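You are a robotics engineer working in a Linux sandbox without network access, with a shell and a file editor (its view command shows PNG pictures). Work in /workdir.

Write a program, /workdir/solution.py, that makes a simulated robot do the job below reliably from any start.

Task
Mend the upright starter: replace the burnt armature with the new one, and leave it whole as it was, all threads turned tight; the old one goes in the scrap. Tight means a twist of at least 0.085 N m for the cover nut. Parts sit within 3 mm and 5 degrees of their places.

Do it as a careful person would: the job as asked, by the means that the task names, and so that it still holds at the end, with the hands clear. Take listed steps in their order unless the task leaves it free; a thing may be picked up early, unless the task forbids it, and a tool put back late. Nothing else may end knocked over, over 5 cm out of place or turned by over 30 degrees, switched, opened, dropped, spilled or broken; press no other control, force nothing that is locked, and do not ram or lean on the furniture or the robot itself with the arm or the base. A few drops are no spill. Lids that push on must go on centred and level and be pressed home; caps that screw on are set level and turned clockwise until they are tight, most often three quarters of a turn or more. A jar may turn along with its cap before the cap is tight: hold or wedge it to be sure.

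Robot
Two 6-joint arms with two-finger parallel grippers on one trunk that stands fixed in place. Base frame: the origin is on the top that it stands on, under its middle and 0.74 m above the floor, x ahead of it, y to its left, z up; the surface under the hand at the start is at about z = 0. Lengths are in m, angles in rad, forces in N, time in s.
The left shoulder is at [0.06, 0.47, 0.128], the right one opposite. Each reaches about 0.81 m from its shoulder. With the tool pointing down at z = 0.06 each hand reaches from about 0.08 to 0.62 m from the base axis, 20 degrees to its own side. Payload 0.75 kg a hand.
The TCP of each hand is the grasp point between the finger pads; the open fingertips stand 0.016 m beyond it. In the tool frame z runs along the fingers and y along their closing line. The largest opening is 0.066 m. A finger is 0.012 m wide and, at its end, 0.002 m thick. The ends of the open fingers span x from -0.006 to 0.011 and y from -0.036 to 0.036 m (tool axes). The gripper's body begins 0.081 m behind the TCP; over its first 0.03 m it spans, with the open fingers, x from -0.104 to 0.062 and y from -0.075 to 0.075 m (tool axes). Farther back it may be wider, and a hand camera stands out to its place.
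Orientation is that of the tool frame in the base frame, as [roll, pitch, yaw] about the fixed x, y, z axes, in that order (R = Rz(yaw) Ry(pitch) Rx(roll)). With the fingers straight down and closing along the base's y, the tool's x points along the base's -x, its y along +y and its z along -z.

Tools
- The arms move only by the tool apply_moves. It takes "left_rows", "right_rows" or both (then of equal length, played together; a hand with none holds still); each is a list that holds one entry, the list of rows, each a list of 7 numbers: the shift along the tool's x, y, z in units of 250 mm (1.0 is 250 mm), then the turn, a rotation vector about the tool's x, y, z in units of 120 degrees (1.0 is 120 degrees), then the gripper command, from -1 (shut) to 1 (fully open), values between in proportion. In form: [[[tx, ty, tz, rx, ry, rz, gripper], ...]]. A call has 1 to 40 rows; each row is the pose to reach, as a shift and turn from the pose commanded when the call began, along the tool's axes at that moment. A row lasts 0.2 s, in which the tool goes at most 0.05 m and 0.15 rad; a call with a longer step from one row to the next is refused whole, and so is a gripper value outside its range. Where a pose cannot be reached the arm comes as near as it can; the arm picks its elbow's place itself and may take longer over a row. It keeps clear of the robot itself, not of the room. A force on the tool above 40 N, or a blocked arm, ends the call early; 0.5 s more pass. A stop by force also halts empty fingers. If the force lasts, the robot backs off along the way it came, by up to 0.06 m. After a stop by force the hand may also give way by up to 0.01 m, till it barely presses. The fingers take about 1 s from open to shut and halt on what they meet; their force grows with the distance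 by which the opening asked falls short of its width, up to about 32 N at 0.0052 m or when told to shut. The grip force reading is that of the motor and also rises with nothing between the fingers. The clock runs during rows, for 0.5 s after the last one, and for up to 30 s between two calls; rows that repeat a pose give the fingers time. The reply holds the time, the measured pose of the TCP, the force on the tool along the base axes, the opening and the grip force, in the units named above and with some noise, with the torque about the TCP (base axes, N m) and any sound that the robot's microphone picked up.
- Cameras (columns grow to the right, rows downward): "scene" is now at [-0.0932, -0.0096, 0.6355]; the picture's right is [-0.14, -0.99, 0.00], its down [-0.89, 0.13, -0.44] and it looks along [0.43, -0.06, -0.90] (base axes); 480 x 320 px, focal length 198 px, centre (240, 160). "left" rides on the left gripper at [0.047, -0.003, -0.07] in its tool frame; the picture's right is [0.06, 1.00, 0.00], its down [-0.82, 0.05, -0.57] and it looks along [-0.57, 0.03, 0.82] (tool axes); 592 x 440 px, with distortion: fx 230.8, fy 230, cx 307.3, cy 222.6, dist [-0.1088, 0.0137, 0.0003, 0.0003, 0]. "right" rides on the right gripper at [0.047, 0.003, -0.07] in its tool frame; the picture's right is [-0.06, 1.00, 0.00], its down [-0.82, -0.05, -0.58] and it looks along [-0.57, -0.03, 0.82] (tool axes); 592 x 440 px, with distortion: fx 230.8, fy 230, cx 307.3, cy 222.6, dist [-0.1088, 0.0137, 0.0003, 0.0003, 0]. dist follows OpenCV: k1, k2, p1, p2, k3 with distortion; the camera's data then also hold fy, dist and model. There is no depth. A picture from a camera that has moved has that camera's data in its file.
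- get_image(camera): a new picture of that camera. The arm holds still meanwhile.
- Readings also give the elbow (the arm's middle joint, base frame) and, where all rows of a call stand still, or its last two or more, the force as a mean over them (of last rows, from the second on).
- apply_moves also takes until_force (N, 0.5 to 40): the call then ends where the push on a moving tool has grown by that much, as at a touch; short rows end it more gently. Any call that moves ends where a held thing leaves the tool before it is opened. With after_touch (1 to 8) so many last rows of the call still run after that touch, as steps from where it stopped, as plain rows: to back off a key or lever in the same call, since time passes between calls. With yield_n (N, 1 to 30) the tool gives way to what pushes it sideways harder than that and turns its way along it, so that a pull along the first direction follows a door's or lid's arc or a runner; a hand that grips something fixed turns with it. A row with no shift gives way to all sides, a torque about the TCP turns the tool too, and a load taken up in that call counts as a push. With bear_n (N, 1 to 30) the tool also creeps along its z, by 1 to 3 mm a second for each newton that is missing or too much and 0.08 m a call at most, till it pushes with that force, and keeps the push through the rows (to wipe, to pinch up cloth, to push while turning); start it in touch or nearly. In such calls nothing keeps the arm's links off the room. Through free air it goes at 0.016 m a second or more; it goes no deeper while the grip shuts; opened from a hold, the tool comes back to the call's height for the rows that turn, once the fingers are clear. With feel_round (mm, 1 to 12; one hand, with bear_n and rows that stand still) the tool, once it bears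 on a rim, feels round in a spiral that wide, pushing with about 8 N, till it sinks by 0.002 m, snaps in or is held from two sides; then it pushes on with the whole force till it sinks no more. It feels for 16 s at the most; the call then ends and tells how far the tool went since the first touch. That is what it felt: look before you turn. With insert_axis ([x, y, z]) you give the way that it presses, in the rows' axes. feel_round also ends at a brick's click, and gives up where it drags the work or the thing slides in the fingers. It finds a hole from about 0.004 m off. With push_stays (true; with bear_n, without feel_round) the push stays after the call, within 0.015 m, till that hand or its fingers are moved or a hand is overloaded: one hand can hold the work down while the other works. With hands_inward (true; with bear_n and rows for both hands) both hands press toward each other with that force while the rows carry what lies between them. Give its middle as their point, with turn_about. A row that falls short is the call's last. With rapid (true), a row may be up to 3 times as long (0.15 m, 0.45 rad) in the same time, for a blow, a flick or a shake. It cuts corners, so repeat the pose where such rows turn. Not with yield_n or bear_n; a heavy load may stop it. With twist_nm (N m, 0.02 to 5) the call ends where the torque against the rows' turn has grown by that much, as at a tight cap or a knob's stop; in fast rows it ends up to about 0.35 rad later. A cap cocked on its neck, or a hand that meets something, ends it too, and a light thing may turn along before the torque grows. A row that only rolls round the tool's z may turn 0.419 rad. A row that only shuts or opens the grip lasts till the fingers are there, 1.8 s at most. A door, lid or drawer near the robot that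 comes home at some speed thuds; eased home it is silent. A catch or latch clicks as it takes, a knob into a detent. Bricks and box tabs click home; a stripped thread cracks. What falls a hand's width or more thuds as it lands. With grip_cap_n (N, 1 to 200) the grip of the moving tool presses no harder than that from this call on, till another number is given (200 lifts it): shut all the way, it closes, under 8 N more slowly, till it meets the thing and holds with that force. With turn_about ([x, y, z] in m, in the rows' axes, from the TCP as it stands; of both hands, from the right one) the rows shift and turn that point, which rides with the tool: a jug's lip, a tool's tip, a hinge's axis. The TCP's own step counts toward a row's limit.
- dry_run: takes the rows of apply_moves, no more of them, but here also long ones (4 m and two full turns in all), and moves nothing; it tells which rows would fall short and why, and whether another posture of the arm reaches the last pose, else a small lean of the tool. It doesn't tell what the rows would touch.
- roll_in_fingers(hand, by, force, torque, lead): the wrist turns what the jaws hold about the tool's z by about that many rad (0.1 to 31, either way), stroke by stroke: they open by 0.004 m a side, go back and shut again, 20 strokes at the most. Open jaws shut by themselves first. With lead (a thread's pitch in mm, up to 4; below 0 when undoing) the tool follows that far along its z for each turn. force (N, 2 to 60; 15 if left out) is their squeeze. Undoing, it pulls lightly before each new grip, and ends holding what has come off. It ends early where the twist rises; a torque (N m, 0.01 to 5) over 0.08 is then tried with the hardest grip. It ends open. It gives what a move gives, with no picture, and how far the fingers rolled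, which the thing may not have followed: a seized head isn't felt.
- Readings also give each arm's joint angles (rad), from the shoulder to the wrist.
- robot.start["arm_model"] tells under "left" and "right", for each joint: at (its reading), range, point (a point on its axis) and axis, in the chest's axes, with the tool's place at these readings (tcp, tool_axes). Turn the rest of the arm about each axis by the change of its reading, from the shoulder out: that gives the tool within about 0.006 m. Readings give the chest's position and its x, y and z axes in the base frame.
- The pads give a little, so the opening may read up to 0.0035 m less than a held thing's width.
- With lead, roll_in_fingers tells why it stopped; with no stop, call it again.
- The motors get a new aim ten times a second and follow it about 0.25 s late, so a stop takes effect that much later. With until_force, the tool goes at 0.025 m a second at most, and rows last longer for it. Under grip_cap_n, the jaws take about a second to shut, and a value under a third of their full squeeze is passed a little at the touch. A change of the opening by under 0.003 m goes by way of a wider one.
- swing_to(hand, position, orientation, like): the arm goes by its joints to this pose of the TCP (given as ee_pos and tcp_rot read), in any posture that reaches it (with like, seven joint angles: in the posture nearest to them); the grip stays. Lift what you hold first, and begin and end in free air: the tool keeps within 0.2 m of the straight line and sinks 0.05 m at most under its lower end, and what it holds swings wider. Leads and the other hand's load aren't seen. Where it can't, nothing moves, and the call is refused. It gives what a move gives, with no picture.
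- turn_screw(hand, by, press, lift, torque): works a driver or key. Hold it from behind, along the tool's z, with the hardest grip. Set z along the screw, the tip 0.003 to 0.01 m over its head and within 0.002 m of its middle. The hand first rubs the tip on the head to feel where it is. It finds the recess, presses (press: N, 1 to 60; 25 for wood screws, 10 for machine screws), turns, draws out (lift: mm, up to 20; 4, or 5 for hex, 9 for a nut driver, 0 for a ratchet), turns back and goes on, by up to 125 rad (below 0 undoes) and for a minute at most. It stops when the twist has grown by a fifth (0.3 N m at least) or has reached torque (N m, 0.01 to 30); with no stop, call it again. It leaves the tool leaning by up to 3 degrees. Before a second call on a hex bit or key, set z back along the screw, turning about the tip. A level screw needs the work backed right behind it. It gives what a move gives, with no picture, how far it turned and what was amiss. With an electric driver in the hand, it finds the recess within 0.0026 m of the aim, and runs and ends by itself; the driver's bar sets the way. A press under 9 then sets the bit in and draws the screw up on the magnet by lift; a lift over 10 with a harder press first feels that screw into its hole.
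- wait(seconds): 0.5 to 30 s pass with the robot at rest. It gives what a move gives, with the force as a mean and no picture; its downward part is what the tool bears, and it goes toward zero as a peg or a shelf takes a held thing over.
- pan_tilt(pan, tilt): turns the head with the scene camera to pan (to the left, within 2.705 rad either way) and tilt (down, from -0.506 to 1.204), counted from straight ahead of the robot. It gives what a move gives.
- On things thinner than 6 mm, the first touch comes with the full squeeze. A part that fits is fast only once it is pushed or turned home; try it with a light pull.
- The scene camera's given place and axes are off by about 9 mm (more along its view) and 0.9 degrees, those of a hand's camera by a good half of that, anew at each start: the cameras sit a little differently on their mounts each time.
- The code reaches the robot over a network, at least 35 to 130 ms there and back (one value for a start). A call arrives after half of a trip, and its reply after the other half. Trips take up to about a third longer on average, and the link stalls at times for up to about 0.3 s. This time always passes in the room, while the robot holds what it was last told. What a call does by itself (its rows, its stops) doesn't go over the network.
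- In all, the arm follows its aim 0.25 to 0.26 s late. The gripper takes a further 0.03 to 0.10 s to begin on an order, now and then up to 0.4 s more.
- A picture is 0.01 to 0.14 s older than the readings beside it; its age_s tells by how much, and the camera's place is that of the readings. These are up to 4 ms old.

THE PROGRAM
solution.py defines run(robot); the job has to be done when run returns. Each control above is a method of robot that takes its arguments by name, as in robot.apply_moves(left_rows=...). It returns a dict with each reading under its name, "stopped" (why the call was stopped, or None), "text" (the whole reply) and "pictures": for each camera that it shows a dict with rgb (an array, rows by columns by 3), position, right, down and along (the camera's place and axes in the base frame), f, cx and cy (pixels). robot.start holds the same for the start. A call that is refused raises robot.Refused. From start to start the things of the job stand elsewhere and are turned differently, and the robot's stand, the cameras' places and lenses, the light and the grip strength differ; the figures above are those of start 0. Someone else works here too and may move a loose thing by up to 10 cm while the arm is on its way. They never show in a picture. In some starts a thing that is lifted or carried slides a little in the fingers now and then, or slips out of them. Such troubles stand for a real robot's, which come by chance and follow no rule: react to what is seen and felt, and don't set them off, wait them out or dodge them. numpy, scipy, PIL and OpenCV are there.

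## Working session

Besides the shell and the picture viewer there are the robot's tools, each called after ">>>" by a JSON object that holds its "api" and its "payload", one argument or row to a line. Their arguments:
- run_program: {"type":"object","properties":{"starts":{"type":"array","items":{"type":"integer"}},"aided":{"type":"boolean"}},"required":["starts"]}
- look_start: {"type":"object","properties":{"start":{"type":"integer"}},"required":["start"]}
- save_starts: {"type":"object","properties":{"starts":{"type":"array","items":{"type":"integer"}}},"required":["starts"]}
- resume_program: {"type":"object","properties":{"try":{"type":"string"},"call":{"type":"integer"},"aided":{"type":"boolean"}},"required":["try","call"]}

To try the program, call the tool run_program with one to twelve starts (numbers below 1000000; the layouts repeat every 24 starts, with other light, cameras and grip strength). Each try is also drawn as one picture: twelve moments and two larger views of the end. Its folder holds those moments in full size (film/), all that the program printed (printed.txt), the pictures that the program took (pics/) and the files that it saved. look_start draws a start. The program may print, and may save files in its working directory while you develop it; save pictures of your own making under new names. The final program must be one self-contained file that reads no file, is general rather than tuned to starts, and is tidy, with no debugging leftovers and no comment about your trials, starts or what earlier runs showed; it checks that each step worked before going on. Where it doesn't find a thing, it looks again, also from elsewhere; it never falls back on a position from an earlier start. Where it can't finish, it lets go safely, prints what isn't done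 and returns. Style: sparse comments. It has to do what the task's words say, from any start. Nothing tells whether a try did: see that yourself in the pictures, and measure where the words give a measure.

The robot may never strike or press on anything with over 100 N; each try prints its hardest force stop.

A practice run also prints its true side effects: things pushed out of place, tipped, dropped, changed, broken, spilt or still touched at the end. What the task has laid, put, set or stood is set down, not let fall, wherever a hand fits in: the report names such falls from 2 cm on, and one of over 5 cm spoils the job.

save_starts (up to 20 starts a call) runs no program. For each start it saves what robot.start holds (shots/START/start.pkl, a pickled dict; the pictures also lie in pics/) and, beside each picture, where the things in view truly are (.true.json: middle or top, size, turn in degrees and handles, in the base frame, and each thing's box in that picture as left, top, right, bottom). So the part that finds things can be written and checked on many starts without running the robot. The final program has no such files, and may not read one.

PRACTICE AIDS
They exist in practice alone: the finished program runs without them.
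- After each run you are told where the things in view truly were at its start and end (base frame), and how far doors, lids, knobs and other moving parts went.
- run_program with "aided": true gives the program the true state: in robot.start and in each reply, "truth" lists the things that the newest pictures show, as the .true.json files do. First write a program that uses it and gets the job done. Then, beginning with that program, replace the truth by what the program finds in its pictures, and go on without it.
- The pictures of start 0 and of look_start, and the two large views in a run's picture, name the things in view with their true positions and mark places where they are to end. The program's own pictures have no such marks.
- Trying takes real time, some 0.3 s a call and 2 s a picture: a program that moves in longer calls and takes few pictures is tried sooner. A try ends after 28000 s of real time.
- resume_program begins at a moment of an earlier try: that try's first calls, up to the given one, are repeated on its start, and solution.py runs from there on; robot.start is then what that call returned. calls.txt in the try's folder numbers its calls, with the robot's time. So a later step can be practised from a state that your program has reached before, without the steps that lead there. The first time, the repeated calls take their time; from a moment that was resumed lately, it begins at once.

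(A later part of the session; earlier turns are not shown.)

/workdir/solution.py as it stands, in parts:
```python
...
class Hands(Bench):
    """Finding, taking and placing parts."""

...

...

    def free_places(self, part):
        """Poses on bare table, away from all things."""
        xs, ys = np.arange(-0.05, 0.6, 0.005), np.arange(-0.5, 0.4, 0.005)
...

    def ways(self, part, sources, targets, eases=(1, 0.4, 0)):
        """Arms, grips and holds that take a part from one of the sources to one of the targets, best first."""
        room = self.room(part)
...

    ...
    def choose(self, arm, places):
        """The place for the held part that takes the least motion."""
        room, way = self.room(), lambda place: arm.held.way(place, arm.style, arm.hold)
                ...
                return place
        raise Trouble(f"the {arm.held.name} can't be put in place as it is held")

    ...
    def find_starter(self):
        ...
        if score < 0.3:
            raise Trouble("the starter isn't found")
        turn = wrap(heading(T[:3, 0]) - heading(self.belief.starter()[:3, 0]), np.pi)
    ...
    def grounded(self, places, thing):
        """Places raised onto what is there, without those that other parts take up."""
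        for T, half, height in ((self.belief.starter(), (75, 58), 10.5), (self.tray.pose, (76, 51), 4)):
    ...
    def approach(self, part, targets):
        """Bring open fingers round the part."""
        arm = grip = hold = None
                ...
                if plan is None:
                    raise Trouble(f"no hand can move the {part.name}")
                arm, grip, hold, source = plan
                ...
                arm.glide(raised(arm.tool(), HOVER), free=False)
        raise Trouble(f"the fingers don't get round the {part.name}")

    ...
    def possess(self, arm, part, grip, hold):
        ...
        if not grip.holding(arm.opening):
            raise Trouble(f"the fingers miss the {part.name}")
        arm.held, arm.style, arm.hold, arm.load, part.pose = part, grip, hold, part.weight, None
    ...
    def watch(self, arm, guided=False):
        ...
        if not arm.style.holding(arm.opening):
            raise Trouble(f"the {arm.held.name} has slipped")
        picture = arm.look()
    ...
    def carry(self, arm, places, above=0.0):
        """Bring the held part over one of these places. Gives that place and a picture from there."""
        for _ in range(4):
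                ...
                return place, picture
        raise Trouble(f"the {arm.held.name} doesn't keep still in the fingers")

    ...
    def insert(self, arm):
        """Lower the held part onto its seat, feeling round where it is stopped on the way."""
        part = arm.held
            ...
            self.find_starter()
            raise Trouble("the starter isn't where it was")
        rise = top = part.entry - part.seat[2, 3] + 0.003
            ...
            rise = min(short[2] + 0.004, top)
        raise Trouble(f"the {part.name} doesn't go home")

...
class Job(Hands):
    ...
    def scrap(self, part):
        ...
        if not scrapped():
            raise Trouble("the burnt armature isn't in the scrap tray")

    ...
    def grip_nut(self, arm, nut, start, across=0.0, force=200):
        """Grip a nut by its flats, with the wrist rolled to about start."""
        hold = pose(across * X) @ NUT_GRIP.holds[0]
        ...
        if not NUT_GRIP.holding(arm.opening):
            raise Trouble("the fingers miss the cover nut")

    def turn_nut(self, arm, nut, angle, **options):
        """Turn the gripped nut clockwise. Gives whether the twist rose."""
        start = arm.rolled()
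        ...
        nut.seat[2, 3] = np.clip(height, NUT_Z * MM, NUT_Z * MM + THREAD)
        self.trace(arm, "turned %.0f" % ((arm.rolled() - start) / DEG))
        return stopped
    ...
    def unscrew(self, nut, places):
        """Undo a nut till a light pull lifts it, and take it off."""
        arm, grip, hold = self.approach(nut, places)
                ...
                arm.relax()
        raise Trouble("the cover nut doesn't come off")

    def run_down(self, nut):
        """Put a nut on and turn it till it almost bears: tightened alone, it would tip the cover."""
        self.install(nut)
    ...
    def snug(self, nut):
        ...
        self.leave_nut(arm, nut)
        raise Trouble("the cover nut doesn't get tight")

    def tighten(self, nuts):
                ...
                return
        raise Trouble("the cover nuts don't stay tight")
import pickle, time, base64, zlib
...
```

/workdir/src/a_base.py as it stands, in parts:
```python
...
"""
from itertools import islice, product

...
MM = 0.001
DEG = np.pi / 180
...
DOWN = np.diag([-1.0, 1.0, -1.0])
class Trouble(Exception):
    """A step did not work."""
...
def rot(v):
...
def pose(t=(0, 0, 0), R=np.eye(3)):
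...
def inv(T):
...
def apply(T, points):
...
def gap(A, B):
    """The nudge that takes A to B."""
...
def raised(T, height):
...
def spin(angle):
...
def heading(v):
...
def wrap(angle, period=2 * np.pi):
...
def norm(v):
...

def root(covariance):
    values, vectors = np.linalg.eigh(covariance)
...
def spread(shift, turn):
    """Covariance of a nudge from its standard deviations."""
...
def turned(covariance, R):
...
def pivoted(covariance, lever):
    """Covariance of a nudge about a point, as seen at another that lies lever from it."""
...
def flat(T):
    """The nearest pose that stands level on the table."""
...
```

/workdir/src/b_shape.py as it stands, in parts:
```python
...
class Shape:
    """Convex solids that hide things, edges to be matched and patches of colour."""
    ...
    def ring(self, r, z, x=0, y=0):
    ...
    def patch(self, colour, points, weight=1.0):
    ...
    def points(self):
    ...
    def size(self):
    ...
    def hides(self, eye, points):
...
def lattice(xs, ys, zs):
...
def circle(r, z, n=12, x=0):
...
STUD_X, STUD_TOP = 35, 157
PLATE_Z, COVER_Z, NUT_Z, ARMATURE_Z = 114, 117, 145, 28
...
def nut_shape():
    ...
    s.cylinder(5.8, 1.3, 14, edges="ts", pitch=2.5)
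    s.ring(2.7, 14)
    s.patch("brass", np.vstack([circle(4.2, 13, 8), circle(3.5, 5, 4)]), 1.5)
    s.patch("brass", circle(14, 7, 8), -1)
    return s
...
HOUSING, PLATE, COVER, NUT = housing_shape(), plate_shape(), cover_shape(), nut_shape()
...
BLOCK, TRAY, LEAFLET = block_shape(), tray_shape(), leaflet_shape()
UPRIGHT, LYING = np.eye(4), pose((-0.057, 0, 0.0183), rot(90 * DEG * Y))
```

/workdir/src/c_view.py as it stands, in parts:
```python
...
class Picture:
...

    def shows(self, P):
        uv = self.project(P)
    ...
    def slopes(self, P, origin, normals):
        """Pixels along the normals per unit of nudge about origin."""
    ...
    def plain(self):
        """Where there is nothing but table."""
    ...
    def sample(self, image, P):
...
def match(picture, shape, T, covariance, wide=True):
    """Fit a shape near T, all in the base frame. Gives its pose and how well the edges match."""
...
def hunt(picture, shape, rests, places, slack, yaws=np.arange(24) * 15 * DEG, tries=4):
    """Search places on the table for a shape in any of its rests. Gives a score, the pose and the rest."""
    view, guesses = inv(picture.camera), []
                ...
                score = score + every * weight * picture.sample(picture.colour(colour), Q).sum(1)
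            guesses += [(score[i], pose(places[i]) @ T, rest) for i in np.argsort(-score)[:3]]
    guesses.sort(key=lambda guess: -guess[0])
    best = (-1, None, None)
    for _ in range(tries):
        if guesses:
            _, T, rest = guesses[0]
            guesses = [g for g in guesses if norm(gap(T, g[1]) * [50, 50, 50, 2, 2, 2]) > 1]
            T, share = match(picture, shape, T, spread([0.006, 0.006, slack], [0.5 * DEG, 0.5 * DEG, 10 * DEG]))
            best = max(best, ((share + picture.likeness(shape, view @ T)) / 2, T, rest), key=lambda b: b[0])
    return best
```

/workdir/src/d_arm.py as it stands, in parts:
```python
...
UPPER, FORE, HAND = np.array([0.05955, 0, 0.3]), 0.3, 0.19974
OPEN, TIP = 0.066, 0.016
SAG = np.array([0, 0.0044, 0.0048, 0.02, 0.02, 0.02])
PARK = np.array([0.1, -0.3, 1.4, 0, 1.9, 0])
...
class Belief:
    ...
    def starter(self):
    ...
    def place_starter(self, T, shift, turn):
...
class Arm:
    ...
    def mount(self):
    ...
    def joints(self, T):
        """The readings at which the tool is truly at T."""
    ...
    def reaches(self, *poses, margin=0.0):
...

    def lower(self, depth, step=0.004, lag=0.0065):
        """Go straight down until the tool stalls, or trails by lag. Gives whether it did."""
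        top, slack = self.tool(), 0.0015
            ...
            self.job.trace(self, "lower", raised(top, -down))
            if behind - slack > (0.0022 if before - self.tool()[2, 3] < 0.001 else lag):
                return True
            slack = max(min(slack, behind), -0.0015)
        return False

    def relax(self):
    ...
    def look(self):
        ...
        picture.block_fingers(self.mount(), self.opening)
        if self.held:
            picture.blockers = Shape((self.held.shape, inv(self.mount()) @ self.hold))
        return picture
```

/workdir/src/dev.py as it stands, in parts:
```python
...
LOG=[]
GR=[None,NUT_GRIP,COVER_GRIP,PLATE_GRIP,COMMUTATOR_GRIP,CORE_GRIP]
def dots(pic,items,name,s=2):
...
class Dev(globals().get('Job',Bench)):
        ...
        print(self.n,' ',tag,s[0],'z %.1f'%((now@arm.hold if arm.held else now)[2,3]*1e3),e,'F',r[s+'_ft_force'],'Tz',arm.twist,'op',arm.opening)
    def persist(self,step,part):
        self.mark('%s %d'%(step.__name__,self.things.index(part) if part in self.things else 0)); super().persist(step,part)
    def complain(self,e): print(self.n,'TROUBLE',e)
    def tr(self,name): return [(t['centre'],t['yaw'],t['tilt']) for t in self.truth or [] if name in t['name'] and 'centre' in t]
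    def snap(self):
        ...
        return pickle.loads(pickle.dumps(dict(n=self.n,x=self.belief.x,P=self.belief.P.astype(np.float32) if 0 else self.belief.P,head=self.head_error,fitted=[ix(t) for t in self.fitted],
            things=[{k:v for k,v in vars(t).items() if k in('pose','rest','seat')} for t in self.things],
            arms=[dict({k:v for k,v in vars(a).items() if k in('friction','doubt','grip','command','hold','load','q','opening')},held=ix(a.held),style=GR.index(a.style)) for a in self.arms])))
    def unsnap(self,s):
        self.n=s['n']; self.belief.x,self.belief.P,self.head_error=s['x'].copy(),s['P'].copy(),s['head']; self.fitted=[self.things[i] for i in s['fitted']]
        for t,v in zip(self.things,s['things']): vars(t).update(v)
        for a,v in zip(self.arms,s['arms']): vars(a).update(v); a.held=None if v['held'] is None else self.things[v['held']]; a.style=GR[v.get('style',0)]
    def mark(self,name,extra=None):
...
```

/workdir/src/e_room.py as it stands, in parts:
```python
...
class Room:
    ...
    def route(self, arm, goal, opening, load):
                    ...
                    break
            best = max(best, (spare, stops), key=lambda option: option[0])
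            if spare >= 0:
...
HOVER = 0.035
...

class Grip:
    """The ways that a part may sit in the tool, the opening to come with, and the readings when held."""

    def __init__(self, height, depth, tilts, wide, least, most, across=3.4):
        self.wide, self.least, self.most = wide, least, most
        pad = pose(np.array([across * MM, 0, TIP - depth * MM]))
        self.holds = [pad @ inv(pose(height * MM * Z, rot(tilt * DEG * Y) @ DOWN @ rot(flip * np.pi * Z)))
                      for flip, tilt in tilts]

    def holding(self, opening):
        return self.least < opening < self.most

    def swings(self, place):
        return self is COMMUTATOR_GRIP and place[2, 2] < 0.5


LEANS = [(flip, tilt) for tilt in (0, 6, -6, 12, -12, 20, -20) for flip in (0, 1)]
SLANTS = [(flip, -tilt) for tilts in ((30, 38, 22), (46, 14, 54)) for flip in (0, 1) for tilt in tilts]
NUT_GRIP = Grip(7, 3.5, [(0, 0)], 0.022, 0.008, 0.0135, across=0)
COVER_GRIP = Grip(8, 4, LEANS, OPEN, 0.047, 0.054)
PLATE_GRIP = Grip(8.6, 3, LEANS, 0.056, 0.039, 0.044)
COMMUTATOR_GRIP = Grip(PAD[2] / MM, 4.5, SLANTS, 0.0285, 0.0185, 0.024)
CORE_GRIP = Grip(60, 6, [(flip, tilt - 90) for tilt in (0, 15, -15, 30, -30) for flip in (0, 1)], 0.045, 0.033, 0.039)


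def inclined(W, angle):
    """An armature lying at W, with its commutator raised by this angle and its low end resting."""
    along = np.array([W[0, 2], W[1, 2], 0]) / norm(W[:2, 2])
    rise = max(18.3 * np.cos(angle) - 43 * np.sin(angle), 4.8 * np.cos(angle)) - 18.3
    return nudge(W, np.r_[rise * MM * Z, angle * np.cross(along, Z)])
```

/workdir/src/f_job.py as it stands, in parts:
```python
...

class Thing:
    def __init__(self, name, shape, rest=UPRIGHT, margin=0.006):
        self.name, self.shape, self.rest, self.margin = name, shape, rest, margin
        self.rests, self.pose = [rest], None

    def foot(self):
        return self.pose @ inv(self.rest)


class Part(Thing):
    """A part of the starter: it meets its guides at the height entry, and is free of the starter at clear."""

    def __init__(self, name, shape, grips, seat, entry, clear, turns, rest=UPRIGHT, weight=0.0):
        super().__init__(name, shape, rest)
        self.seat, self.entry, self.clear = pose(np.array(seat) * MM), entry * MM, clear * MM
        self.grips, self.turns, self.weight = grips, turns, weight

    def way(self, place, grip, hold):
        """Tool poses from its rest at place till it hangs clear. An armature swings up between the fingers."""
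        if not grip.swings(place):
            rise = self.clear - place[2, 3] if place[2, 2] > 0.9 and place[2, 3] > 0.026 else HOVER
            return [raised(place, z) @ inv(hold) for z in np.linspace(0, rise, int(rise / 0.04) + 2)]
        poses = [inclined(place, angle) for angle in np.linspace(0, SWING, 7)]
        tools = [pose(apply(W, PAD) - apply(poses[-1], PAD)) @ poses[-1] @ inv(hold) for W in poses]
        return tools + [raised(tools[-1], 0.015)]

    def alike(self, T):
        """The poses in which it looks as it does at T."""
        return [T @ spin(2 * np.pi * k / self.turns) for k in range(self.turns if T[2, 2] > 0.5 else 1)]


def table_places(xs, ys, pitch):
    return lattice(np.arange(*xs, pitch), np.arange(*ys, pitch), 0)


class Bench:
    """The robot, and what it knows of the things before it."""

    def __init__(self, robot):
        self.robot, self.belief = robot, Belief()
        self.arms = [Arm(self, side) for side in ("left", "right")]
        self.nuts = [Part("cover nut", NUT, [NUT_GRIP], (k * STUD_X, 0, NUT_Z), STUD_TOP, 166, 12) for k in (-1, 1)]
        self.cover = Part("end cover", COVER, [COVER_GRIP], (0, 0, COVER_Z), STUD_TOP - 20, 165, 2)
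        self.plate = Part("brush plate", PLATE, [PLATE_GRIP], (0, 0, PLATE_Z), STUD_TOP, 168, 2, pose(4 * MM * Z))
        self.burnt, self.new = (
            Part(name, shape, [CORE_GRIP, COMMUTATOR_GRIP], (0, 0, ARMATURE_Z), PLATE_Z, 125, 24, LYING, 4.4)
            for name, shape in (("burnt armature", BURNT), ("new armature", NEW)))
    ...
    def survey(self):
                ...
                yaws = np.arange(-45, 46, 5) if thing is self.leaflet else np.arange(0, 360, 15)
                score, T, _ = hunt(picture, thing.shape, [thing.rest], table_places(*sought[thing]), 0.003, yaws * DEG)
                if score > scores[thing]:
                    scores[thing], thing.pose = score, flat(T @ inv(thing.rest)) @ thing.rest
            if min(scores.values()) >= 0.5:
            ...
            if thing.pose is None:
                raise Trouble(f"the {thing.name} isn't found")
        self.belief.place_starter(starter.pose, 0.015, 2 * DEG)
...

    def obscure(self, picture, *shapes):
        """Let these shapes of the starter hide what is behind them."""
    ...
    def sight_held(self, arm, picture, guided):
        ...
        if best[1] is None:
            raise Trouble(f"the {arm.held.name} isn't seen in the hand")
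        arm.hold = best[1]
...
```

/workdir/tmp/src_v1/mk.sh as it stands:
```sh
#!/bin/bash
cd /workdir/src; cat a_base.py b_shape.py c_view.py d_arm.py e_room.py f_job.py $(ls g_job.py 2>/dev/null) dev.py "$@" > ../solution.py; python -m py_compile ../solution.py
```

```bash
cd /workdir/src; cp -r /workdir/src /workdir/tmp/src_v2; python - <<'E'
def sub(f,a,b,n=1):
    s=open(f).read(); assert s.count(a)>=1,(f,a); open(f,'w').write(s.replace(a,b))
sub('a_base.py','from itertools import islice, product','from contextlib import suppress\nfrom copy import copy\nfrom itertools import islice, product')
sub('b_shape.py','''    s.ring(2.7, 14)
''','''    s.ring(2.7, 14)
    s.ring(2.7, 0)
''')
sub('b_shape.py','s.patch("brass", circle(14, 7, 8), -1)','s.patch("brass", lattice([-11, 11], [-11, 11], [-4, 18]), -1)')
sub('b_shape.py','''UPRIGHT, LYING = np.eye(4), pose((-0.057, 0, 0.0183), rot(90 * DEG * Y))
''','''

def tipped(angle, x, z):
    return pose(np.array([x, 0, z]) * MM, rot(angle * DEG * Y))


UPRIGHT, LYING = np.eye(4), tipped(90, -57, 18.3)
NUT_RESTS = [UPRIGHT, tipped(98, -7, 7), tipped(180, 0, 14)]
# Let go of like this, a nut falls upright, or else on its side.
NUT_LEANS = [tipped(16, 0, 2), tipped(120, -6, 12)]
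''')
sub('c_view.py','''    def shows(self, P):''','''    def behind(self, shape, T):
        """The same picture without what this shape at T (base frame) hides."""
        other = copy(self)
        other.blockers = Shape((self.blockers, np.eye(4)), (shape, inv(self.camera) @ T))
        return other

    def shows(self, P):''')
sub('c_view.py','Gives a score, the pose and the rest."""','Gives a score and the pose."""')
sub('c_view.py','guesses += [(score[i], pose(places[i]) @ T, rest) for','guesses += [(score[i], pose(places[i]) @ T) for')
sub('c_view.py','best = (-1, None, None)','best = (-1, None)')
sub('c_view.py','_, T, rest = guesses[0]','T = guesses[0][1]')
sub('c_view.py','view @ T)) / 2, T, rest), key','view @ T)) / 2, T), key')
sub('d_arm.py','''        if self.held:
            picture.blockers = Shape((self.held.shape, inv(self.mount()) @ self.hold))
''','')
sub('d_arm.py','''    def lower(self, depth, step=0.004, lag=0.0065):
        """Go straight down until the tool stalls, or trails by lag. Gives whether it did."""''','''    def lower(self, depth, step=0.004, lag=0.0065, clear=0.0):
        """Go straight down until the tool stalls or trails by lag. Over a clear stretch, a stall is only friction."""''')
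sub('d_arm.py','''            if behind - slack > (0.0022 if before - self.tool()[2, 3] < 0.001 else lag):
                return True
            slack = max(min(slack, behind), -0.0015)
        return False
''','''            stalled = before - self.tool()[2, 3] < 0.001
            if behind - slack > (0.008 if down - behind < clear else 0.0022 if stalled else lag):
                break
            slack = max(min(slack, behind), -0.0015)
''')
s=open('e_room.py').read(); a=s.index('class Grip:'); b=s.index('def inclined')
s=s[:a]+'''class Grip:
    """The ways that a part may sit in the tool, the opening to come with, and the readings when held."""

    def __init__(self, height, depth, tilts, wide, least, most, across=3.4, rolls=(0,), slopes=(0.7, 2)):
        self.wide, self.least, self.most, self.slopes = wide, least, most, slopes
        pad = pose(np.array([across * MM, 0, TIP - depth * MM]))
        self.holds = [pad @ inv(spin(roll * DEG) @ tipped(tilt, 0, height) @ pose(R=DOWN) @ spin(flip * np.pi))
                      for roll, (flip, tilt) in product(rolls, tilts)]

    def holding(self, opening):
        return self.least < opening < self.most

    def suits(self, place):
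        return self.slopes[0] < place[2, 2] < self.slopes[1]

    def swings(self, place):
        return self is COMMUTATOR_GRIP and place[2, 2] < 0.5


def both_ways(*tilts):
    return [(flip, tilt) for tilt in tilts for flip in (0, 1)]


LEANS = both_ways(0, 6, -6, 12, -12, 20, -20)
SLANTS = [(flip, -tilt) for tilts in ((30, 38, 22), (46, 14, 54)) for flip in (0, 1) for tilt in tilts]
NUT_GRIP = Grip(7, 3.5, [(0, 0)], 0.022, 0.008, 0.0135, across=0)
FALLEN_NUT_GRIP = Grip(9, -1, both_ways(-56, -62), 0.024, 0.008, 0.015, slopes=(-0.7, 0.7))
UPTURNED_NUT_GRIP = Grip(5, 3, both_ways(-150), 0.026, 0.008, 0.016, slopes=(-2, -0.7))
COVER_GRIP = Grip(8, 4, LEANS, OPEN, 0.047, 0.054)
PLATE_GRIP = Grip(8.6, 3, LEANS, 0.056, 0.039, 0.044)
COMMUTATOR_GRIP = Grip(PAD[2] / MM, 4.5, SLANTS, 0.0285, 0.0185, 0.024, slopes=(-0.3, 2))
CORE_GRIP = Grip(60, 6, both_ways(-90, -75, -105, -60, -120), 0.045, 0.033, 0.039, rolls=(0, 16, -16), slopes=(-0.5, 0.5))


'''+s[b:]
open('e_room.py','w').write(s)

s=open('f_job.py').read(); a=s.index('class Thing:'); b=s.index('def table_places')
s=s[:a]+'''class Thing:
    def __init__(self, name, shape, rests=(UPRIGHT,), margin=0.006):
        self.name, self.shape, self.rests, self.margin = name, shape, rests, margin
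        self.pose = None

    def rest(self, T):
        return min(self.rests, key=lambda rest: abs(rest[2, 2] - T[2, 2]))

    def foot(self, T=None):
        """The frame on the table under it."""
        T = self.pose if T is None else T
        return T @ inv(self.rest(T))


class Part(Thing):
    """A part of the starter: it meets its guides at the height entry, and is free of the starter at clear."""

    def __init__(self, name, shape, grips, seat, entry, clear, turns=1, rests=(UPRIGHT,), weight=0.0):
        super().__init__(name, shape, rests)
        self.seat, self.entry, self.clear = pose(np.array(seat) * MM), entry * MM, clear * MM
        self.grips, self.turns, self.weight = grips, turns, weight

    def lift(self, place):
        """How far it must rise from this place to hang clear."""
        return max(self.clear - place[2, 3], 0.012) if place[2, 2] > 0.7 and place[2, 3] > 0.026 else HOVER

    def way(self, place, grip, hold):
        """Tool poses from its rest at place till it hangs clear. An armature swings up between the fingers."""
        if not grip.swings(place):
            rise = self.lift(place)
            return [raised(place, z) @ inv(hold) for z in np.linspace(0, rise, int(rise / 0.04) + 2)]
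        poses = [inclined(place, angle) for angle in np.linspace(0, SWING - np.arcsin(place[2, 2]), 7)]
        tools = [pose(apply(W, PAD) - apply(poses[-1], PAD)) @ poses[-1] @ inv(hold) for W in poses]
        return tools + [raised(tools[-1], 0.015)]

    def alike(self, T):
        """The poses in which it is as it is at T. Lying, its y axis is taken level."""
        if abs(T[2, 2]) < 0.7:
            return [T @ spin(heading(-T[2, :2]))]
        return [T @ spin(2 * np.pi * k / self.turns) for k in range(self.turns)]


'''+s[b:]
s=s.replace('''        self.nuts = [Part("cover nut", NUT, [NUT_GRIP], (k * STUD_X, 0, NUT_Z), STUD_TOP, 166, 12) for k in (-1, 1)]''','''        self.nuts = [Part("cover nut", NUT, [NUT_GRIP, FALLEN_NUT_GRIP, UPTURNED_NUT_GRIP], (k * STUD_X, 0, NUT_Z),
                          STUD_TOP, 166, 12, NUT_RESTS) for k in (-1, 1)]''')
s=s.replace('STUD_TOP - 20, 165, 2)','STUD_TOP - 20, 165)').replace('STUD_TOP, 168, 2, pose(4 * MM * Z))','STUD_TOP, 168, rests=[pose(4 * MM * Z)])').replace('125, 24, LYING, 4.4)','125, 24, [LYING], 4.4)')
s=s.replace('''score, T, _ = hunt(picture, thing.shape, [thing.rest],''','''score, T = hunt(picture, thing.shape, thing.rests,''')
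s=s.replace('score, flat(T @ inv(thing.rest)) @ thing.rest','score, flat(thing.foot(T)) @ thing.rest(T)')
a=s.index('    def obscure(')
s=s[:a]+'''    def fit(self, picture, thing, T, slack=0.002, tilt=0.4 * DEG):
        """Fit a loose thing near T. Gives how well it matches, and its pose."""
        picture = picture.behind(self.starter_shape(), self.belief.starter())
        doubt = pivoted(spread([0.008, 0.008, slack], [tilt, tilt, 5 * DEG]), (T - thing.foot(T))[:3, 3])
        found, share = match(picture, thing.shape, T, doubt)
        likeness = picture.likeness(thing.shape, inv(picture.camera) @ found)
        self.report("spot " + thing.name, share, gap(T, found), doubt, likeness, found[2, 2])
        return share * (likeness >= 0), found

    def spot(self, picture, thing):
        """Find a loose thing near its known place. A part may also lean on something, or have toppled."""
        share, found = self.fit(picture, thing, thing.pose)
        if isinstance(thing, Part) and share < 0.68:
            others = [self.fit(picture, thing, thing.pose, 0.005, 10 * DEG)]
            places = thing.foot()[:3, 3] + table_places((-0.02, 0.021), (-0.02, 0.021), 0.002)
            for rest in thing.rests if len(thing.rests) > 1 else []:
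                others.append(self.fit(picture, thing, hunt(picture, thing.shape, [rest], places, 0.002, tries=3)[1]))
            share, found = max([(share + 0.06, found), *others], key=first)
        if share > 0.42:
            thing.pose = found
        return share > 0.42

    def sight_held(self, arm, picture, guided):
        """Fit the held part in the tool. On its guides it can't have turned far."""
        tool, pad, shape = arm.tool(), np.array([0.0034, 0, TIP - 0.005]), arm.held.shape
        picture = picture.behind(self.starter_shape(), self.belief.starter())
        best = (0.35, None)
        for slide, pivot in [(0.002, 3 * DEG)] + [(0.006, 15 * DEG)] * (not guided):
            doubt = pivoted(spread([slide, 0.4 * MM, slide], [1 * DEG, pivot, 1.5 * DEG]), arm.hold[:3, 3] - pad)
            found, share = match(picture, shape, tool @ arm.hold, turned(doubt, tool[:3, :3]))
            self.report("held " + arm.held.name, share, gap(arm.hold, inv(tool) @ found), doubt)
            if share > best[0]:
                best = (share + 0.05, inv(tool) @ found)
            if share > 0.55:
                break
        if best[1] is not None:
            arm.hold = best[1]
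        return best[1] is not None
'''
s=s.replace('''            share, found = max([(share + 0.06, found), *others], key=first)
''','''            other = max(others, key=first)
            if other[0] > share + 0.06:
                share, found = other
''').replace('share > 0.42:\n            thing.pose = found\n        return share > 0.42','share > 0.4:\n            thing.pose = found\n        return share > 0.4')
open('f_job.py','w').write(s)
sub('a_base.py','def root(covariance):','def first(items):\n    return items[0]\n\n\ndef root(covariance):')
sub('c_view.py','key=lambda b: b[0])','key=first)')
sub('c_view.py','guesses.sort(key=lambda guess: -guess[0])','guesses.sort(key=first, reverse=True)')
sub('e_room.py','key=lambda option: option[0])','key=first)')
E
cat > g_job.py <<'E'
# ---------------------------------------------------------------- handling

LIGHT_GRIP = 10
LOOKOUTS = lattice([0.12, 0.28, 0.44], [-0.33, -0.11, 0.11, 0.33], 0)
PROBES = np.array([(0, 0), (0, 0), (1, 0), (-1, 0), (0, 1), (0, -1), (1.4, 1.4), (-1.4, -1.4), (1.4, -1.4), (-1.4, 1.4)])


class Hands(Bench):
    """Finding, taking and placing parts."""

    def seats(self, part):
        return part.alike(self.belief.starter() @ part.seat)

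    def free_places(self, part, rest=None):
        """Poses on bare table, away from all things."""
        xs, ys = np.arange(-0.05, 0.6, 0.005), np.arange(-0.5, 0.4, 0.005)
        grid = lattice(xs, ys, 0)
        seen = apply(inv(self.bare.camera), grid)
        bare = (self.bare.sample(self.bare.plain(), seen) > 0.5) & self.bare.shows(seen)
        bare = cv2.medianBlur(np.uint8(bare).reshape(len(ys), len(xs)), 3)
        free = 0.005 * cv2.distanceTransform(np.pad(bare, 1), cv2.DIST_L2, 5)[1:-1, 1:-1].ravel() + 0.005
        coarse = (grid[:, 0] > 0.03) & (abs(grid[:, 1]) < 0.3) & (np.round(grid[:, :2] / 0.005) % 4 == 0).all(1)
        grid, free = grid[coarse], free[coarse]
        things = [(HOUSING, self.belief.starter())] + [(thing.shape, thing.pose) for thing in self.others(part)]
        for shape, T in things:
            free = np.minimum(free, norm(grid[:, None, :2] - apply(T, shape.points())[:, :2]).min(1))
        need = min(0.05 if part in self.nuts else 0.075 if part.weight else 0.065, np.sort(free)[-40])
        rest = part.rests[0] if rest is None else rest
        return [pose(p) @ spin(a) @ rest for p in grid[free >= need] for a in np.arange(12) * 30 * DEG]

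    def others(self, part, within=np.inf):
        """The loose things round a part, nearest first."""
        here = np.zeros(3) if part.pose is None else part.foot()[:3, 3]
        distance = lambda thing: norm((apply(thing.pose, thing.shape.points()) - here)[:, :2]).min()
        loose = [thing for thing in self.things if thing.pose is not None and thing is not part]
        return sorted((thing for thing in loose if distance(thing) < within), key=distance)

    def ways(self, part, sources, targets, eases=(1, 0.4, 0)):
        """Arms, grips and holds that take a part from one of the sources to one of the targets, best first."""
        room = self.room(part)
        arms = sorted(self.arms, key=lambda arm: norm(arm.shoulder - self.where(part)[:3, 3]))
        grips = [grip for grip in part.grips if grip.suits(sources[0]) and (targets[0][2, 3] < 0.026 or grip.suits(UPRIGHT))]
        for ease, grip in product(eases, grips):
            for hold, arm in product(grip.holds, arms):
                fits = lambda place: room.admits(arm, part.way(place, grip, hold), grip.wide, ease)
                some = lambda places: filter(fits, places[::len(places) // 150 * 2 + 1])
                if next(some(sources), None) is not None and next(some(targets), None) is not None:
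                    yield from ((arm, grip, hold, source) for source in some(sources))

    def plan(self, part, targets):
        here = self.where(part)
        outward = here[:3, 3] - min((arm.shoulder for arm in self.arms), key=lambda at: norm(at - here[:3, 3]))
        sources = sorted(part.alike(here), key=lambda T: -T[:3, 0] @ outward)
        return next(self.ways(part, sources, targets), None) if targets else None

    def choose(self, arm, places):
        """The place for the held part that takes the least motion."""
        room, way = self.room(), lambda place: arm.held.way(place, arm.style, arm.hold)
        effort = lambda place: norm((arm.joints(way(place)[-1]) - arm.q) * [1, 1, 0.6, 0.4, 0.4, 0.15])
        for ease, place in product((1, 0.4, 0, -0.5, -1.5), sorted(places, key=effort)):
            if room.admits(arm, way(place), arm.style.wide, ease):
                return place
        raise Trouble(f"the {arm.held.name} can't be put in place as it is held")

    # Finding

    def find(self, arm, thing):
        picture = arm.look()
        if thing in self.fitted:
            if not self.sight(arm, picture):
                self.find_starter()
        elif not self.spot(picture, thing):
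            self.search(thing)

    def find_starter(self):
        for arm in self.arms:
            self.move(arm, PARK)
        x, y = self.belief.starter()[:2, 3]
        places = table_places((x - 0.13, x + 0.13), (y - 0.13, y + 0.13), 0.008)
        score, T = hunt(self.overview(), self.starter_shape(), [UPRIGHT], places, 0.003)
        if score < 0.3:
            raise Trouble("the starter isn't found")
        turn = wrap(heading(T[:3, 0]) - heading(self.belief.starter()[:3, 0]), np.pi)
        self.belief.place_starter(pose(T[:3, 3], self.belief.starter()[:3, :3]) @ spin(turn), 0.006, 2 * DEG)

    def look_over(self, place, heights=(0.17, 0.22, 0.27)):
        """Bring a hand's camera over this place. Gives the arm."""
        room = self.room()
        arms = sorted(self.arms, key=lambda arm: (bool(arm.held), norm(arm.shoulder - place)))
        for height, lean, arm in product(heights, (0, 0.3, -0.3, 0.6), arms):
            R = rot(heading(place - arm.shoulder) * Z) @ rot(-lean * Y) @ DOWN
            T = pose(place - R @ [0.02 - 0.3 * height, 0, height], R)
            if arm.reaches(T, margin=0.06) and room.clearance(arm, arm.joints(T), OPEN, arm.burden()) > 0.02:
                if not arm.held:
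                    arm.grip = OPEN
                self.travel(arm, T)
                return arm

    def guesses(self, thing, last):
        """Look round the last place, on the starter and all over the table. Yields likely poses of a thing."""
        top = apply(self.belief.starter(), PLATE_Z * MM * Z)
        for place in sorted([last, top, *LOOKOUTS], key=lambda at: norm((at - last)[:2]) - 0.04 * (at is top)):
            arm = self.look_over(place) if place is not top or isinstance(thing, Part) else None
            if arm and place is top:
                picture = arm.look()
                self.sight(arm, picture)
                seat = self.belief.starter() @ thing.seat
                score, T = max((self.fit(picture, thing, raised(seat, z), 0.004, 6 * DEG)
                                for z in np.arange(0, min(thing.entry - seat[2, 3] + 0.008, 0.05), 0.008)), key=first)
            elif arm:
                places = place + table_places((-0.15, 0.15), (-0.15, 0.15), thing.shape.size() / 25 + 0.003)
                picture = arm.look().behind(self.starter_shape(), self.belief.starter())
                score, T = hunt(picture, thing.shape, thing.rests, self.grounded(places, thing), 0.003, tries=6)
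                self.report("search " + thing.name, score, gap(pose(last), T), np.eye(6))
            if arm and score > 0.36:
                yield T

    def search(self, thing):
        """Find a loose thing that isn't where it was, and make sure of it from close by."""
        last, thing.pose = thing.pose, None
        try:
            for T in self.guesses(thing, flat(thing.foot(last))[:3, 3]):
                thing.pose = T @ spin(np.pi) if T[2, 2] > 0.7 and T[:3, 0] @ last[:3, 0] < 0 else T
                arm = self.look_over(thing.foot()[:3, 3], 0.06 + thing.shape.size() / 2 + np.arange(4) * 0.04)
                if arm and self.spot(arm.look(), thing):
                    last = thing.pose
                    return
                thing.pose = None
        finally:
            thing.pose = last
        raise Trouble(f"the {thing.name} isn't found")

    def grounded(self, places, thing):
        """Places raised onto what is there, without those that other parts take up."""
        for T, half, height in ((self.belief.starter(), (75, 58), 10.5), (self.tray.pose, (76, 51), 4)):
            if isinstance(thing, Part):
                places[(abs(apply(inv(T), places)[:, :2]) < np.array(half) * MM).all(1), 2] = height * MM
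        for other in self.others(thing):
            if isinstance(other, Part) and (other.shape is thing.shape or thing in self.nuts):
                places = places[norm((places - other.foot()[:3, 3])[:, :2]) > 0.014 + 0.012 * (other not in self.nuts)]
        return places

    def inspect(self, part):
        """Look closely at a loose part and the things round it, so that the hand may come nearer to them."""
        arm = self.look_over(part.foot()[:3, 3], (0.13, 0.17, 0.22))
        if arm:
            picture = arm.look()
            for thing in self.others(part, 0.12):
                if self.spot(picture, thing):
                    thing.margin = 0.003
            if not self.spot(picture, part):
                self.search(part)

    # Taking

    def approach(self, part, targets):
        """Bring open fingers round the part."""
        arm = grip = hold = None
        for _ in range(6):
            here = self.where(part)
            if not (arm and grip.suits(here) and self.room(part).admits(arm, part.way(here, grip, hold), grip.wide)):
                plan = self.plan(part, targets)
                if plan is None:
                    raise Trouble(f"no hand can move the {part.name}")
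                arm, grip, hold, here = plan
                if part in self.fitted:
                    part.seat = inv(self.belief.starter()) @ here
                else:
                    part.pose = here
            arm.grip = grip.wide
            self.travel(arm, raised(part.way(here, grip, hold)[0], min(HOVER, part.lift(here))))
            over = arm.q
            self.find(arm, part)
            if norm(gap(here, self.where(part)) * [1, 1, 1, 0.03, 0.03, 0.03]) < 0.0035 and norm(arm.q - over) < 0.02:
                T = part.way(self.where(part), grip, hold)[0]
                arm.glide(raised(T, 0.01), T, step=0.005)
                arm.settle(T, within=0.7 * MM)
                self.trace(arm, "round " + part.name, T)
                if norm(gap(T, arm.tool())[:3]) < 0.003:
                    return arm, grip, hold
                arm.glide(raised(arm.tool(), HOVER), free=False)
        raise Trouble(f"the fingers don't get round the {part.name}")

    def take(self, part, targets):
        arm, grip, hold = self.approach(part, targets)
        place = self.where(part)
        if grip is FALLEN_NUT_GRIP:
            arm.lower(0.014, step=0.003, lag=0.004)
            arm.relax()
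            hold = inv(raised(place @ inv(hold), -0.003)) @ place
        arm.fingers(0, LIGHT_GRIP if grip.swings(place) else 200)
        self.possess(arm, part, grip, hold)
        path = part.way(place, grip, hold)[1:]
        if grip.swings(place):
            arm.glide(*path[:-1], step=0.005, free=False)
            arm.fingers(0)
            path = path[-1:]
        arm.glide(*path, step=0.005, free=False)
        self.trace(arm, "lifted", path[-1])
        self.watch(arm)
        return arm

    def fetch(self, part, targets):
        """Take a loose part so that it can go to one of the targets, and first make that possible."""
        for attempt in range(5):
            if self.plan(part, targets):
                break
            if attempt:
                self.make_way(part, targets)
            else:
                self.inspect(part)
        return self.take(part, targets)

    def make_way(self, part, targets):
        """Lay a part where or how it is easier to take, or else move a part that is next to it."""
        free = self.free_places(part)
        choices = [[way[-1] for way in islice(self.ways(part, free, targets, eases=(0.5,)), 60)], free]
        if part in self.nuts:
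            choices += [self.free_places(part, lean) for lean in NUT_LEANS]
        moves = [(part, places) for places in choices]
        moves += [(other, self.free_places(other)) for other in self.others(part, 0.08) if isinstance(other, Part)]
        for part, places in moves:
            if self.plan(part, places):
                return self.lay(self.take(part, places), places)

    def possess(self, arm, part, grip, hold):
        self.trace(arm, "pinched")
        if not grip.holding(arm.opening):
            raise Trouble(f"the fingers miss the {part.name}")
        arm.held, arm.style, arm.hold, arm.load, part.pose = part, grip, hold, part.weight, None
        if part in self.fitted:
            self.fitted.remove(part)

    def watch(self, arm, strict=False, guided=False):
        """See how the held part sits in the fingers. Gives the picture of what is round it."""
        if arm.opening < EMPTY or strict and not arm.style.holding(arm.opening):
            raise Trouble(f"the {arm.held.name} has slipped")
        picture = arm.look()
        if not self.sight_held(arm, picture, guided) and strict:
            raise Trouble(f"the {arm.held.name} isn't seen in the hand")
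        return picture.behind(arm.held.shape, arm.tool() @ arm.hold)

    # Placing

    def carry(self, arm, places, above=0.0):
        """Bring the held part over one of these places. Gives that place and a picture from there."""
        for _ in range(4):
            place, hold = self.choose(arm, places), arm.hold
            self.travel(arm, raised(arm.held.way(place, arm.style, hold)[-1], above))
            picture = self.watch(arm)
            if norm(gap(hold, arm.hold)[3:]) < 4 * DEG:
                return place, picture
        raise Trouble(f"the {arm.held.name} doesn't keep still in the fingers")

    def lay(self, arm, places):
        self.put_down(arm, self.carry(arm, places)[0])

    def put_down(self, arm, place):
        part = arm.held
        path = part.way(place, arm.style, arm.hold)[::-1]
        arm.glide(*path[:-1], raised(path[-1], 0.007), step=0.006, free=False)
        arm.hold = inv(path[-1]) @ place
        height = gap(path[-1], arm.tool())[2]
        arm.lower(height + 0.01, step=0.003, lag=0.003 if arm.style.swings(place) else 0.005, clear=height - 0.005)
        self.release(arm)
        part.pose = raised(flat(part.foot()), min(part.foot()[2, 3], 0.008)) @ part.rest(part.pose)
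        self.find(arm, part)

    def release(self, arm):
        part, arm.load = arm.held, 0.0
        arm.relax()
        pose_left = arm.tool() @ arm.hold
        arm.fingers(arm.style.wide)
        arm.held, part.pose = None, pose_left
        arm.glide(raised(arm.tool(), min(HOVER, part.lift(part.pose))), step=0.006)

    def insert(self, arm):
        """Lower the held part onto its seat, feeling round where it is stopped on the way."""
        part = arm.held
        place, picture = self.carry(arm, self.seats(part))
        part.seat = inv(self.belief.starter()) @ place
        if not self.sight(arm, picture):
            self.find_starter()
            raise Trouble("the starter isn't where it was")
        rise = top = part.entry - part.seat[2, 3] + 0.003
        for probe in PROBES * (2 * MM if part.weight else 0.8 * MM):
            aim = lambda: pose(np.r_[probe, rise]) @ self.belief.starter() @ part.seat @ inv(arm.hold)
            arm.glide(aim(), step=0.005)
            self.sight(arm, self.watch(arm, strict=True, guided=rise < top))
            arm.settle(aim(), point=arm.hold[:3, 3])
            self.trace(arm, "aimed", aim())
            arm.lower(rise + 0.008, step=0.0045)
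            self.watch(arm, guided=True)
            short = gap(self.belief.starter() @ part.seat, arm.tool() @ arm.hold)[2]
            self.trace(arm, "short %.1f" % (short / MM))
            if short < (0.004 if part.weight else 0.002):
                self.release(arm)
                if self.stands(arm, part) > (0.004 if part.weight else 0.0025):
                    raise Trouble(f"the {part.name} doesn't sit in its place")
                self.fitted.append(part)
                part.pose = None
                return
            rise = min(short + 0.004, top)
        raise Trouble(f"the {part.name} doesn't go home")

    def stands(self, arm, part):
        """Look how far a part's highest side stands above its seat."""
        picture = arm.look()
        self.sight(arm, picture if part in self.fitted else picture.behind(part.shape, self.belief.starter() @ part.seat))
        picture.camera = arm.tool() @ arm.mount()
        seat = self.belief.starter() @ part.seat
        doubt = spread([0.8 * MM, 0.8 * MM, 2.5 * MM], [2 * DEG, 2 * DEG, 1.5 * DEG])
        found, share = match(picture.behind(HOUSING, self.belief.starter()), part.shape, seat, doubt)
        self.report("seated " + part.name, share, gap(seat, found), doubt)
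        off = gap(seat, found)
        return off[2] + norm(off[3:5]) * norm(part.shape.points()[:, :2]).max() if share > 0.35 else np.inf

    def recover(self):
        """After trouble: draw the hands up, find what they have lost and lay down what they hold."""
        for arm in self.arms:
            if norm(arm.q - PARK) < 0.2 and not arm.held:
                continue
            arm.sync()
            part, rise = arm.held, HOVER
            if part:
                arm.fingers(0)
                at = arm.tool() @ arm.hold
                if arm.opening < EMPTY:
                    arm.held, arm.load, part.pose = None, 0.0, flat(at) @ part.rests[0]
                elif norm(gap(self.belief.starter(), at)[:2]) < 0.05:
                    rise = part.clear - at[2, 3]
            elif arm.grip == 0:
                arm.fingers(min(arm.opening + 0.012, OPEN))
            if rise > 0 and arm.reaches(raised(arm.tool(), rise)):
                arm.glide(raised(arm.tool(), rise), step=0.005, free=False)
            if arm.held:
                self.watch(arm)
                rests = part.rests[:1] if arm.style.suits(UPRIGHT) or part.weight else NUT_RESTS[1:]
                self.lay(arm, [place for rest in rests for place in self.free_places(part, rest)])
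            elif part:
                self.search(part)


# ---------------------------------------------------------------- the job

PITCH, THREAD = 0.8 * MM, 5 * MM
FLAT = 60 * DEG
# Jaws that squeeze a nut's flats are forced apart by a twist of at least their force times this lever.
TIGHT, NUT_SQUEEZE, NUT_LEVER = 0.085, 28, 5 * MM


class Job(Hands):
    def steps(self):
        a, b = self.nuts
        return [("take the first nut off", self.set_aside, a), ("take the second nut off", self.set_aside, b),
                ("take the cover off", self.set_aside, self.cover), ("take the brush plate off", self.set_aside, self.plate),
                ("scrap the burnt armature", self.scrap, self.burnt), ("put the new armature in", self.install, self.new),
                ("put the brush plate on", self.install, self.plate), ("put the cover on", self.install, self.cover),
                ("screw the first nut on", self.run_down, a), ("screw the second nut on", self.run_down, b),
                ("tighten the nuts", self.tighten, [b, a])]

    def persist(self, step, *arguments):
        for attempt in range(8):
            try:
                if attempt:
                    self.recover()
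                return step(*arguments)
            except (Trouble, self.robot.Refused) as error:
                trouble = error
                self.complain(error)
        raise trouble

    def withdraw(self):
        """Let go of everything and park the arms."""
        for arm in self.arms:
            with suppress(Trouble, self.robot.Refused):
                if arm.held:
                    arm.lower(0.3, step=0.008)
            with suppress(Trouble, self.robot.Refused):
                if arm.held:
                    self.release(arm)
            with suppress(Trouble, self.robot.Refused):
                self.move(arm, PARK)

    def set_aside(self, part):
        if self.where(part)[2, 3] > 0.05:
            places = self.free_places(part)
            self.lay((self.unscrew if self.on_stud(part) else self.take)(part, places), places)

    def scrap(self, part):
        places = lambda: [raised(flat(self.tray.pose), 4 * MM) @ spin(a * DEG) @ LYING for a in (0, 180, 12, -12, 168, 192)]
        arm = None
        for _ in range(6):
            if part.pose is not None and (abs(apply(inv(self.tray.pose), part.foot()[:3, 3])) < [0.055, 0.04, 0.012]).all():
                return
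            if not (arm and arm.held):
                arm = (self.take if part in self.fitted else self.fetch)(part, places())
            place, picture = self.carry(arm, places(), above=0.03)
            before = self.tray.pose
            if not self.spot(picture, self.tray):
                self.search(self.tray)
            elif norm(gap(before, self.tray.pose)[:2]) < 0.008:
                self.put_down(arm, place)
        raise Trouble("the burnt armature isn't in the scrap tray")

    def install(self, part):
        if part not in self.fitted and not self.on_stud(part):
            self.insert(self.fetch(part, self.seats(part)))

    # Nuts

    def on_stud(self, nut):
        """Whether it is a nut on its stud, where it may also have fallen back."""
        if nut in self.nuts and nut.pose is not None and nut.pose[2, 2] > 0.98:
            if (abs(gap(self.belief.starter() @ nut.seat, nut.pose)[:3]) < 0.003).all():
                self.fitted.append(nut)
                nut.pose = None
        return nut in self.nuts and nut in self.fitted

    def grip_nut(self, arm, nut, start, across=0.0, force=200):
        """Grip a nut by its flats, with the wrist rolled to about start."""
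        hold = pose(across * X) @ NUT_GRIP.holds[0]
        back = FLAT * np.trunc((start - arm.rolled()) / FLAT + 0.1 * np.sign(start))
        for turn in (back, -np.sign(start) * FLAT / 3, -np.sign(start) * FLAT / 3):
            if arm.grip != NUT_GRIP.wide:
                arm.fingers(NUT_GRIP.wide)
            if turn:
                arm.roll(turn)
            T = pose(self.where(nut)[:3, 3]) @ spin(heading((arm.tool() @ hold)[:3, 0])) @ inv(hold)
            arm.settle(T, within=0.8 * MM, height=0.8 * MM, twist=2 * DEG)
            arm.fingers(0, force)
            if arm.opening < 0.0108:
                break
        if not NUT_GRIP.holding(arm.opening):
            raise Trouble("the fingers miss the cover nut")

    def turn_nut(self, arm, nut, angle, **options):
        """Turn the gripped nut clockwise. Gives whether the twist rose."""
        start = arm.rolled()
        stopped = arm.roll(angle, **options)
        self.shift_nut(nut, -PITCH * (arm.rolled() - start) / (2 * np.pi))
        self.trace(arm, "turned %.0f" % ((arm.rolled() - start) / DEG))
        return stopped

    def shift_nut(self, nut, height):
        nut.seat[2, 3] = np.clip(nut.seat[2, 3] + height, NUT_Z * MM, NUT_Z * MM + THREAD)

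    def leave_nut(self, arm, nut):
        """Let go of a nut, and check that it has gone down as far as it was turned."""
        arm.relax()
        arm.fingers(NUT_GRIP.wide)
        arm.glide(raised(arm.tool(), 0.025))
        height = self.stands(arm, nut)
        if 0.002 < height < np.inf:
            self.shift_nut(nut, height - 0.001)
            raise Trouble("the cover nut hasn't gone down")

    def unscrew(self, nut, places):
        """Undo a nut till a light pull lifts it, and take it off."""
        arm, grip, hold = self.approach(nut, places)
        pull = 0.0045
        for _ in range(16):
            self.grip_nut(arm, nut, 160 * DEG)
            self.turn_nut(arm, nut, -FLAT * np.trunc((arm.rolled() + 165 * DEG) / FLAT))
            if nut.seat[2, 3] > NUT_Z * MM + THREAD - 1e-5:
                T = raised(arm.tool(), pull)
                arm.glide(T, step=0.002, free=False, relax=False)
                self.trace(arm, "pulled", T)
                if T[2, 3] - arm.tool()[2, 3] < pull / 2:
                    self.possess(arm, nut, grip, hold)
                    arm.glide(raised(arm.tool(), nut.clear - (arm.tool() @ hold)[2, 3]), step=0.005, free=False)
                    self.watch(arm)
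                    return arm
                arm.relax()
                pull = min(pull + 0.002, 0.0105)
        raise Trouble("the cover nut doesn't come off")

    def run_down(self, nut):
        """Put a nut on and turn it till it almost bears: tightened alone, it would tip the cover."""
        self.install(nut)
        arm, *_ = self.approach(nut, self.seats(nut))
        left = lambda: (nut.seat[2, 3] - NUT_Z * MM - 0.3 * MM) / PITCH * 2 * np.pi
        while left() > 20 * DEG:
            self.grip_nut(arm, nut, -160 * DEG)
            if self.turn_nut(arm, nut, min(left(), 160 * DEG - arm.rolled()), twist_nm=0.06):
                break
        self.leave_nut(arm, nut)
        if left() > 2.5 * 2 * np.pi:
            self.set_aside(nut)
            raise Trouble("the cover nut jams on its thread")

    def snug(self, nut):
        """Turn a nut till its flats force the jaws apart. Gives the angle that this took."""
        arm, *_ = self.approach(nut, self.seats(nut))
        for stroke in range(14):
            self.grip_nut(arm, nut, -50 * DEG, across=1.5 * MM, force=NUT_SQUEEZE)
            flats = arm.opening
            for step in range(8):
                self.turn_nut(arm, nut, 10 * DEG, step=0.1)
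                flats = min(flats, arm.opening)
                if flats < 0.0097:
                    break
                if flats < 0.0108 and arm.opening > flats + 0.0005 and arm.squeeze * NUT_LEVER > TIGHT:
                    nut.seat[2, 3] = NUT_Z * MM
                    self.leave_nut(arm, nut)
                    return (8 * stroke + step + 1) * 10 * DEG
        self.leave_nut(arm, nut)
        raise Trouble("the cover nut doesn't get tight")

    def tighten(self, nuts):
        """Tighten the nuts by turns, till one has stayed tight while the other was turned."""
        for k in range(6):
            if self.snug(nuts[k % 2]) < 55 * DEG and k >= 2:
                return
        raise Trouble("the cover nuts don't stay tight")


def run(robot):
    job = Job(robot)
    steps = [("find the starter and its parts", job.survey), *job.steps()]
    try:
        while steps:
            job.persist(*steps[0][1:])
            steps.pop(0)
    except (Trouble, robot.Refused) as trouble:
        print(f"Stopped: {trouble}. Not done: {'; '.join(map(first, steps))}.")
        with suppress(Trouble, robot.Refused):
            job.recover()
    job.withdraw()
E
sed -i 's/^OPEN, TIP = 0.066, 0.016/OPEN, EMPTY, TIP = 0.066, 0.0025, 0.016/' d_arm.py
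python - <<'E'
s=open('dev.py').read()
s=s.replace("GR=[None,NUT_GRIP,COVER_GRIP,PLATE_GRIP,COMMUTATOR_GRIP,CORE_GRIP]","GR=[None,NUT_GRIP,COVER_GRIP,PLATE_GRIP,COMMUTATOR_GRIP,CORE_GRIP,FALLEN_NUT_GRIP,UPTURNED_NUT_GRIP]")
a=s.index("    def persist("); b=s.index("    def complain")
s=s[:a]+"""    def persist(self,step,*a):
        self.mark('%s %d'%(step.__name__,self.things.index(a[0]) if a and a[0] in self.things else 0)); super().persist(step,*a)
    def mend(self,k=0):
        if not k: self.persist(self.survey)
        for s in self.steps()[k:]: self.persist(*s[1:])
"""+s[b:]
s=s.replace("if k in('pose','rest','seat')","if k in('pose','seat','margin')").replace("vars(t).update(v)\n","vars(t).update({k:x for k,x in v.items() if k!='rest'})\n")
open('dev.py','w').write(s)
E
./mk.sh e8.py; python t15.py
```

```text
0 ('left', 4, [5]) 0.4
1 ('right', 4, [7]) 0.5
2 ('right', 4, [5]) 0.8
3 ('left', 4, [7]) 0.4
4 ('left', 4, [5]) 0.7
5 ('right', 4, [5]) 0.5
6 None 0.2
7 ('left', 4, [5]) 0.3
8 ('left', 4, [5]) 0.5
9 ('left', 4, [5]) 0.4
10 ('right', 4, [5]) 0.4
11 ('left', 4, [4]) 0.7
12 ('right', 4, [5]) 0.4
13 ('right', 4, [1]) 0.7
14 ('right', 4, [5]) 0.4
15 ('left', 4, [5]) 0.5
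16 ('right', 4, [5]) 0.5
17 ('right', 4, [8]) 0.5
18 ('right', 4, [0]) 0.8
19 ('left', 4, [5]) 0.3
20 ('right', 4, [3]) 0.5
21 ('right', 4, [4]) 0.6
22 ('left', 4, [5]) 0.4
23 ('right', 4, [0]) 0.5
```

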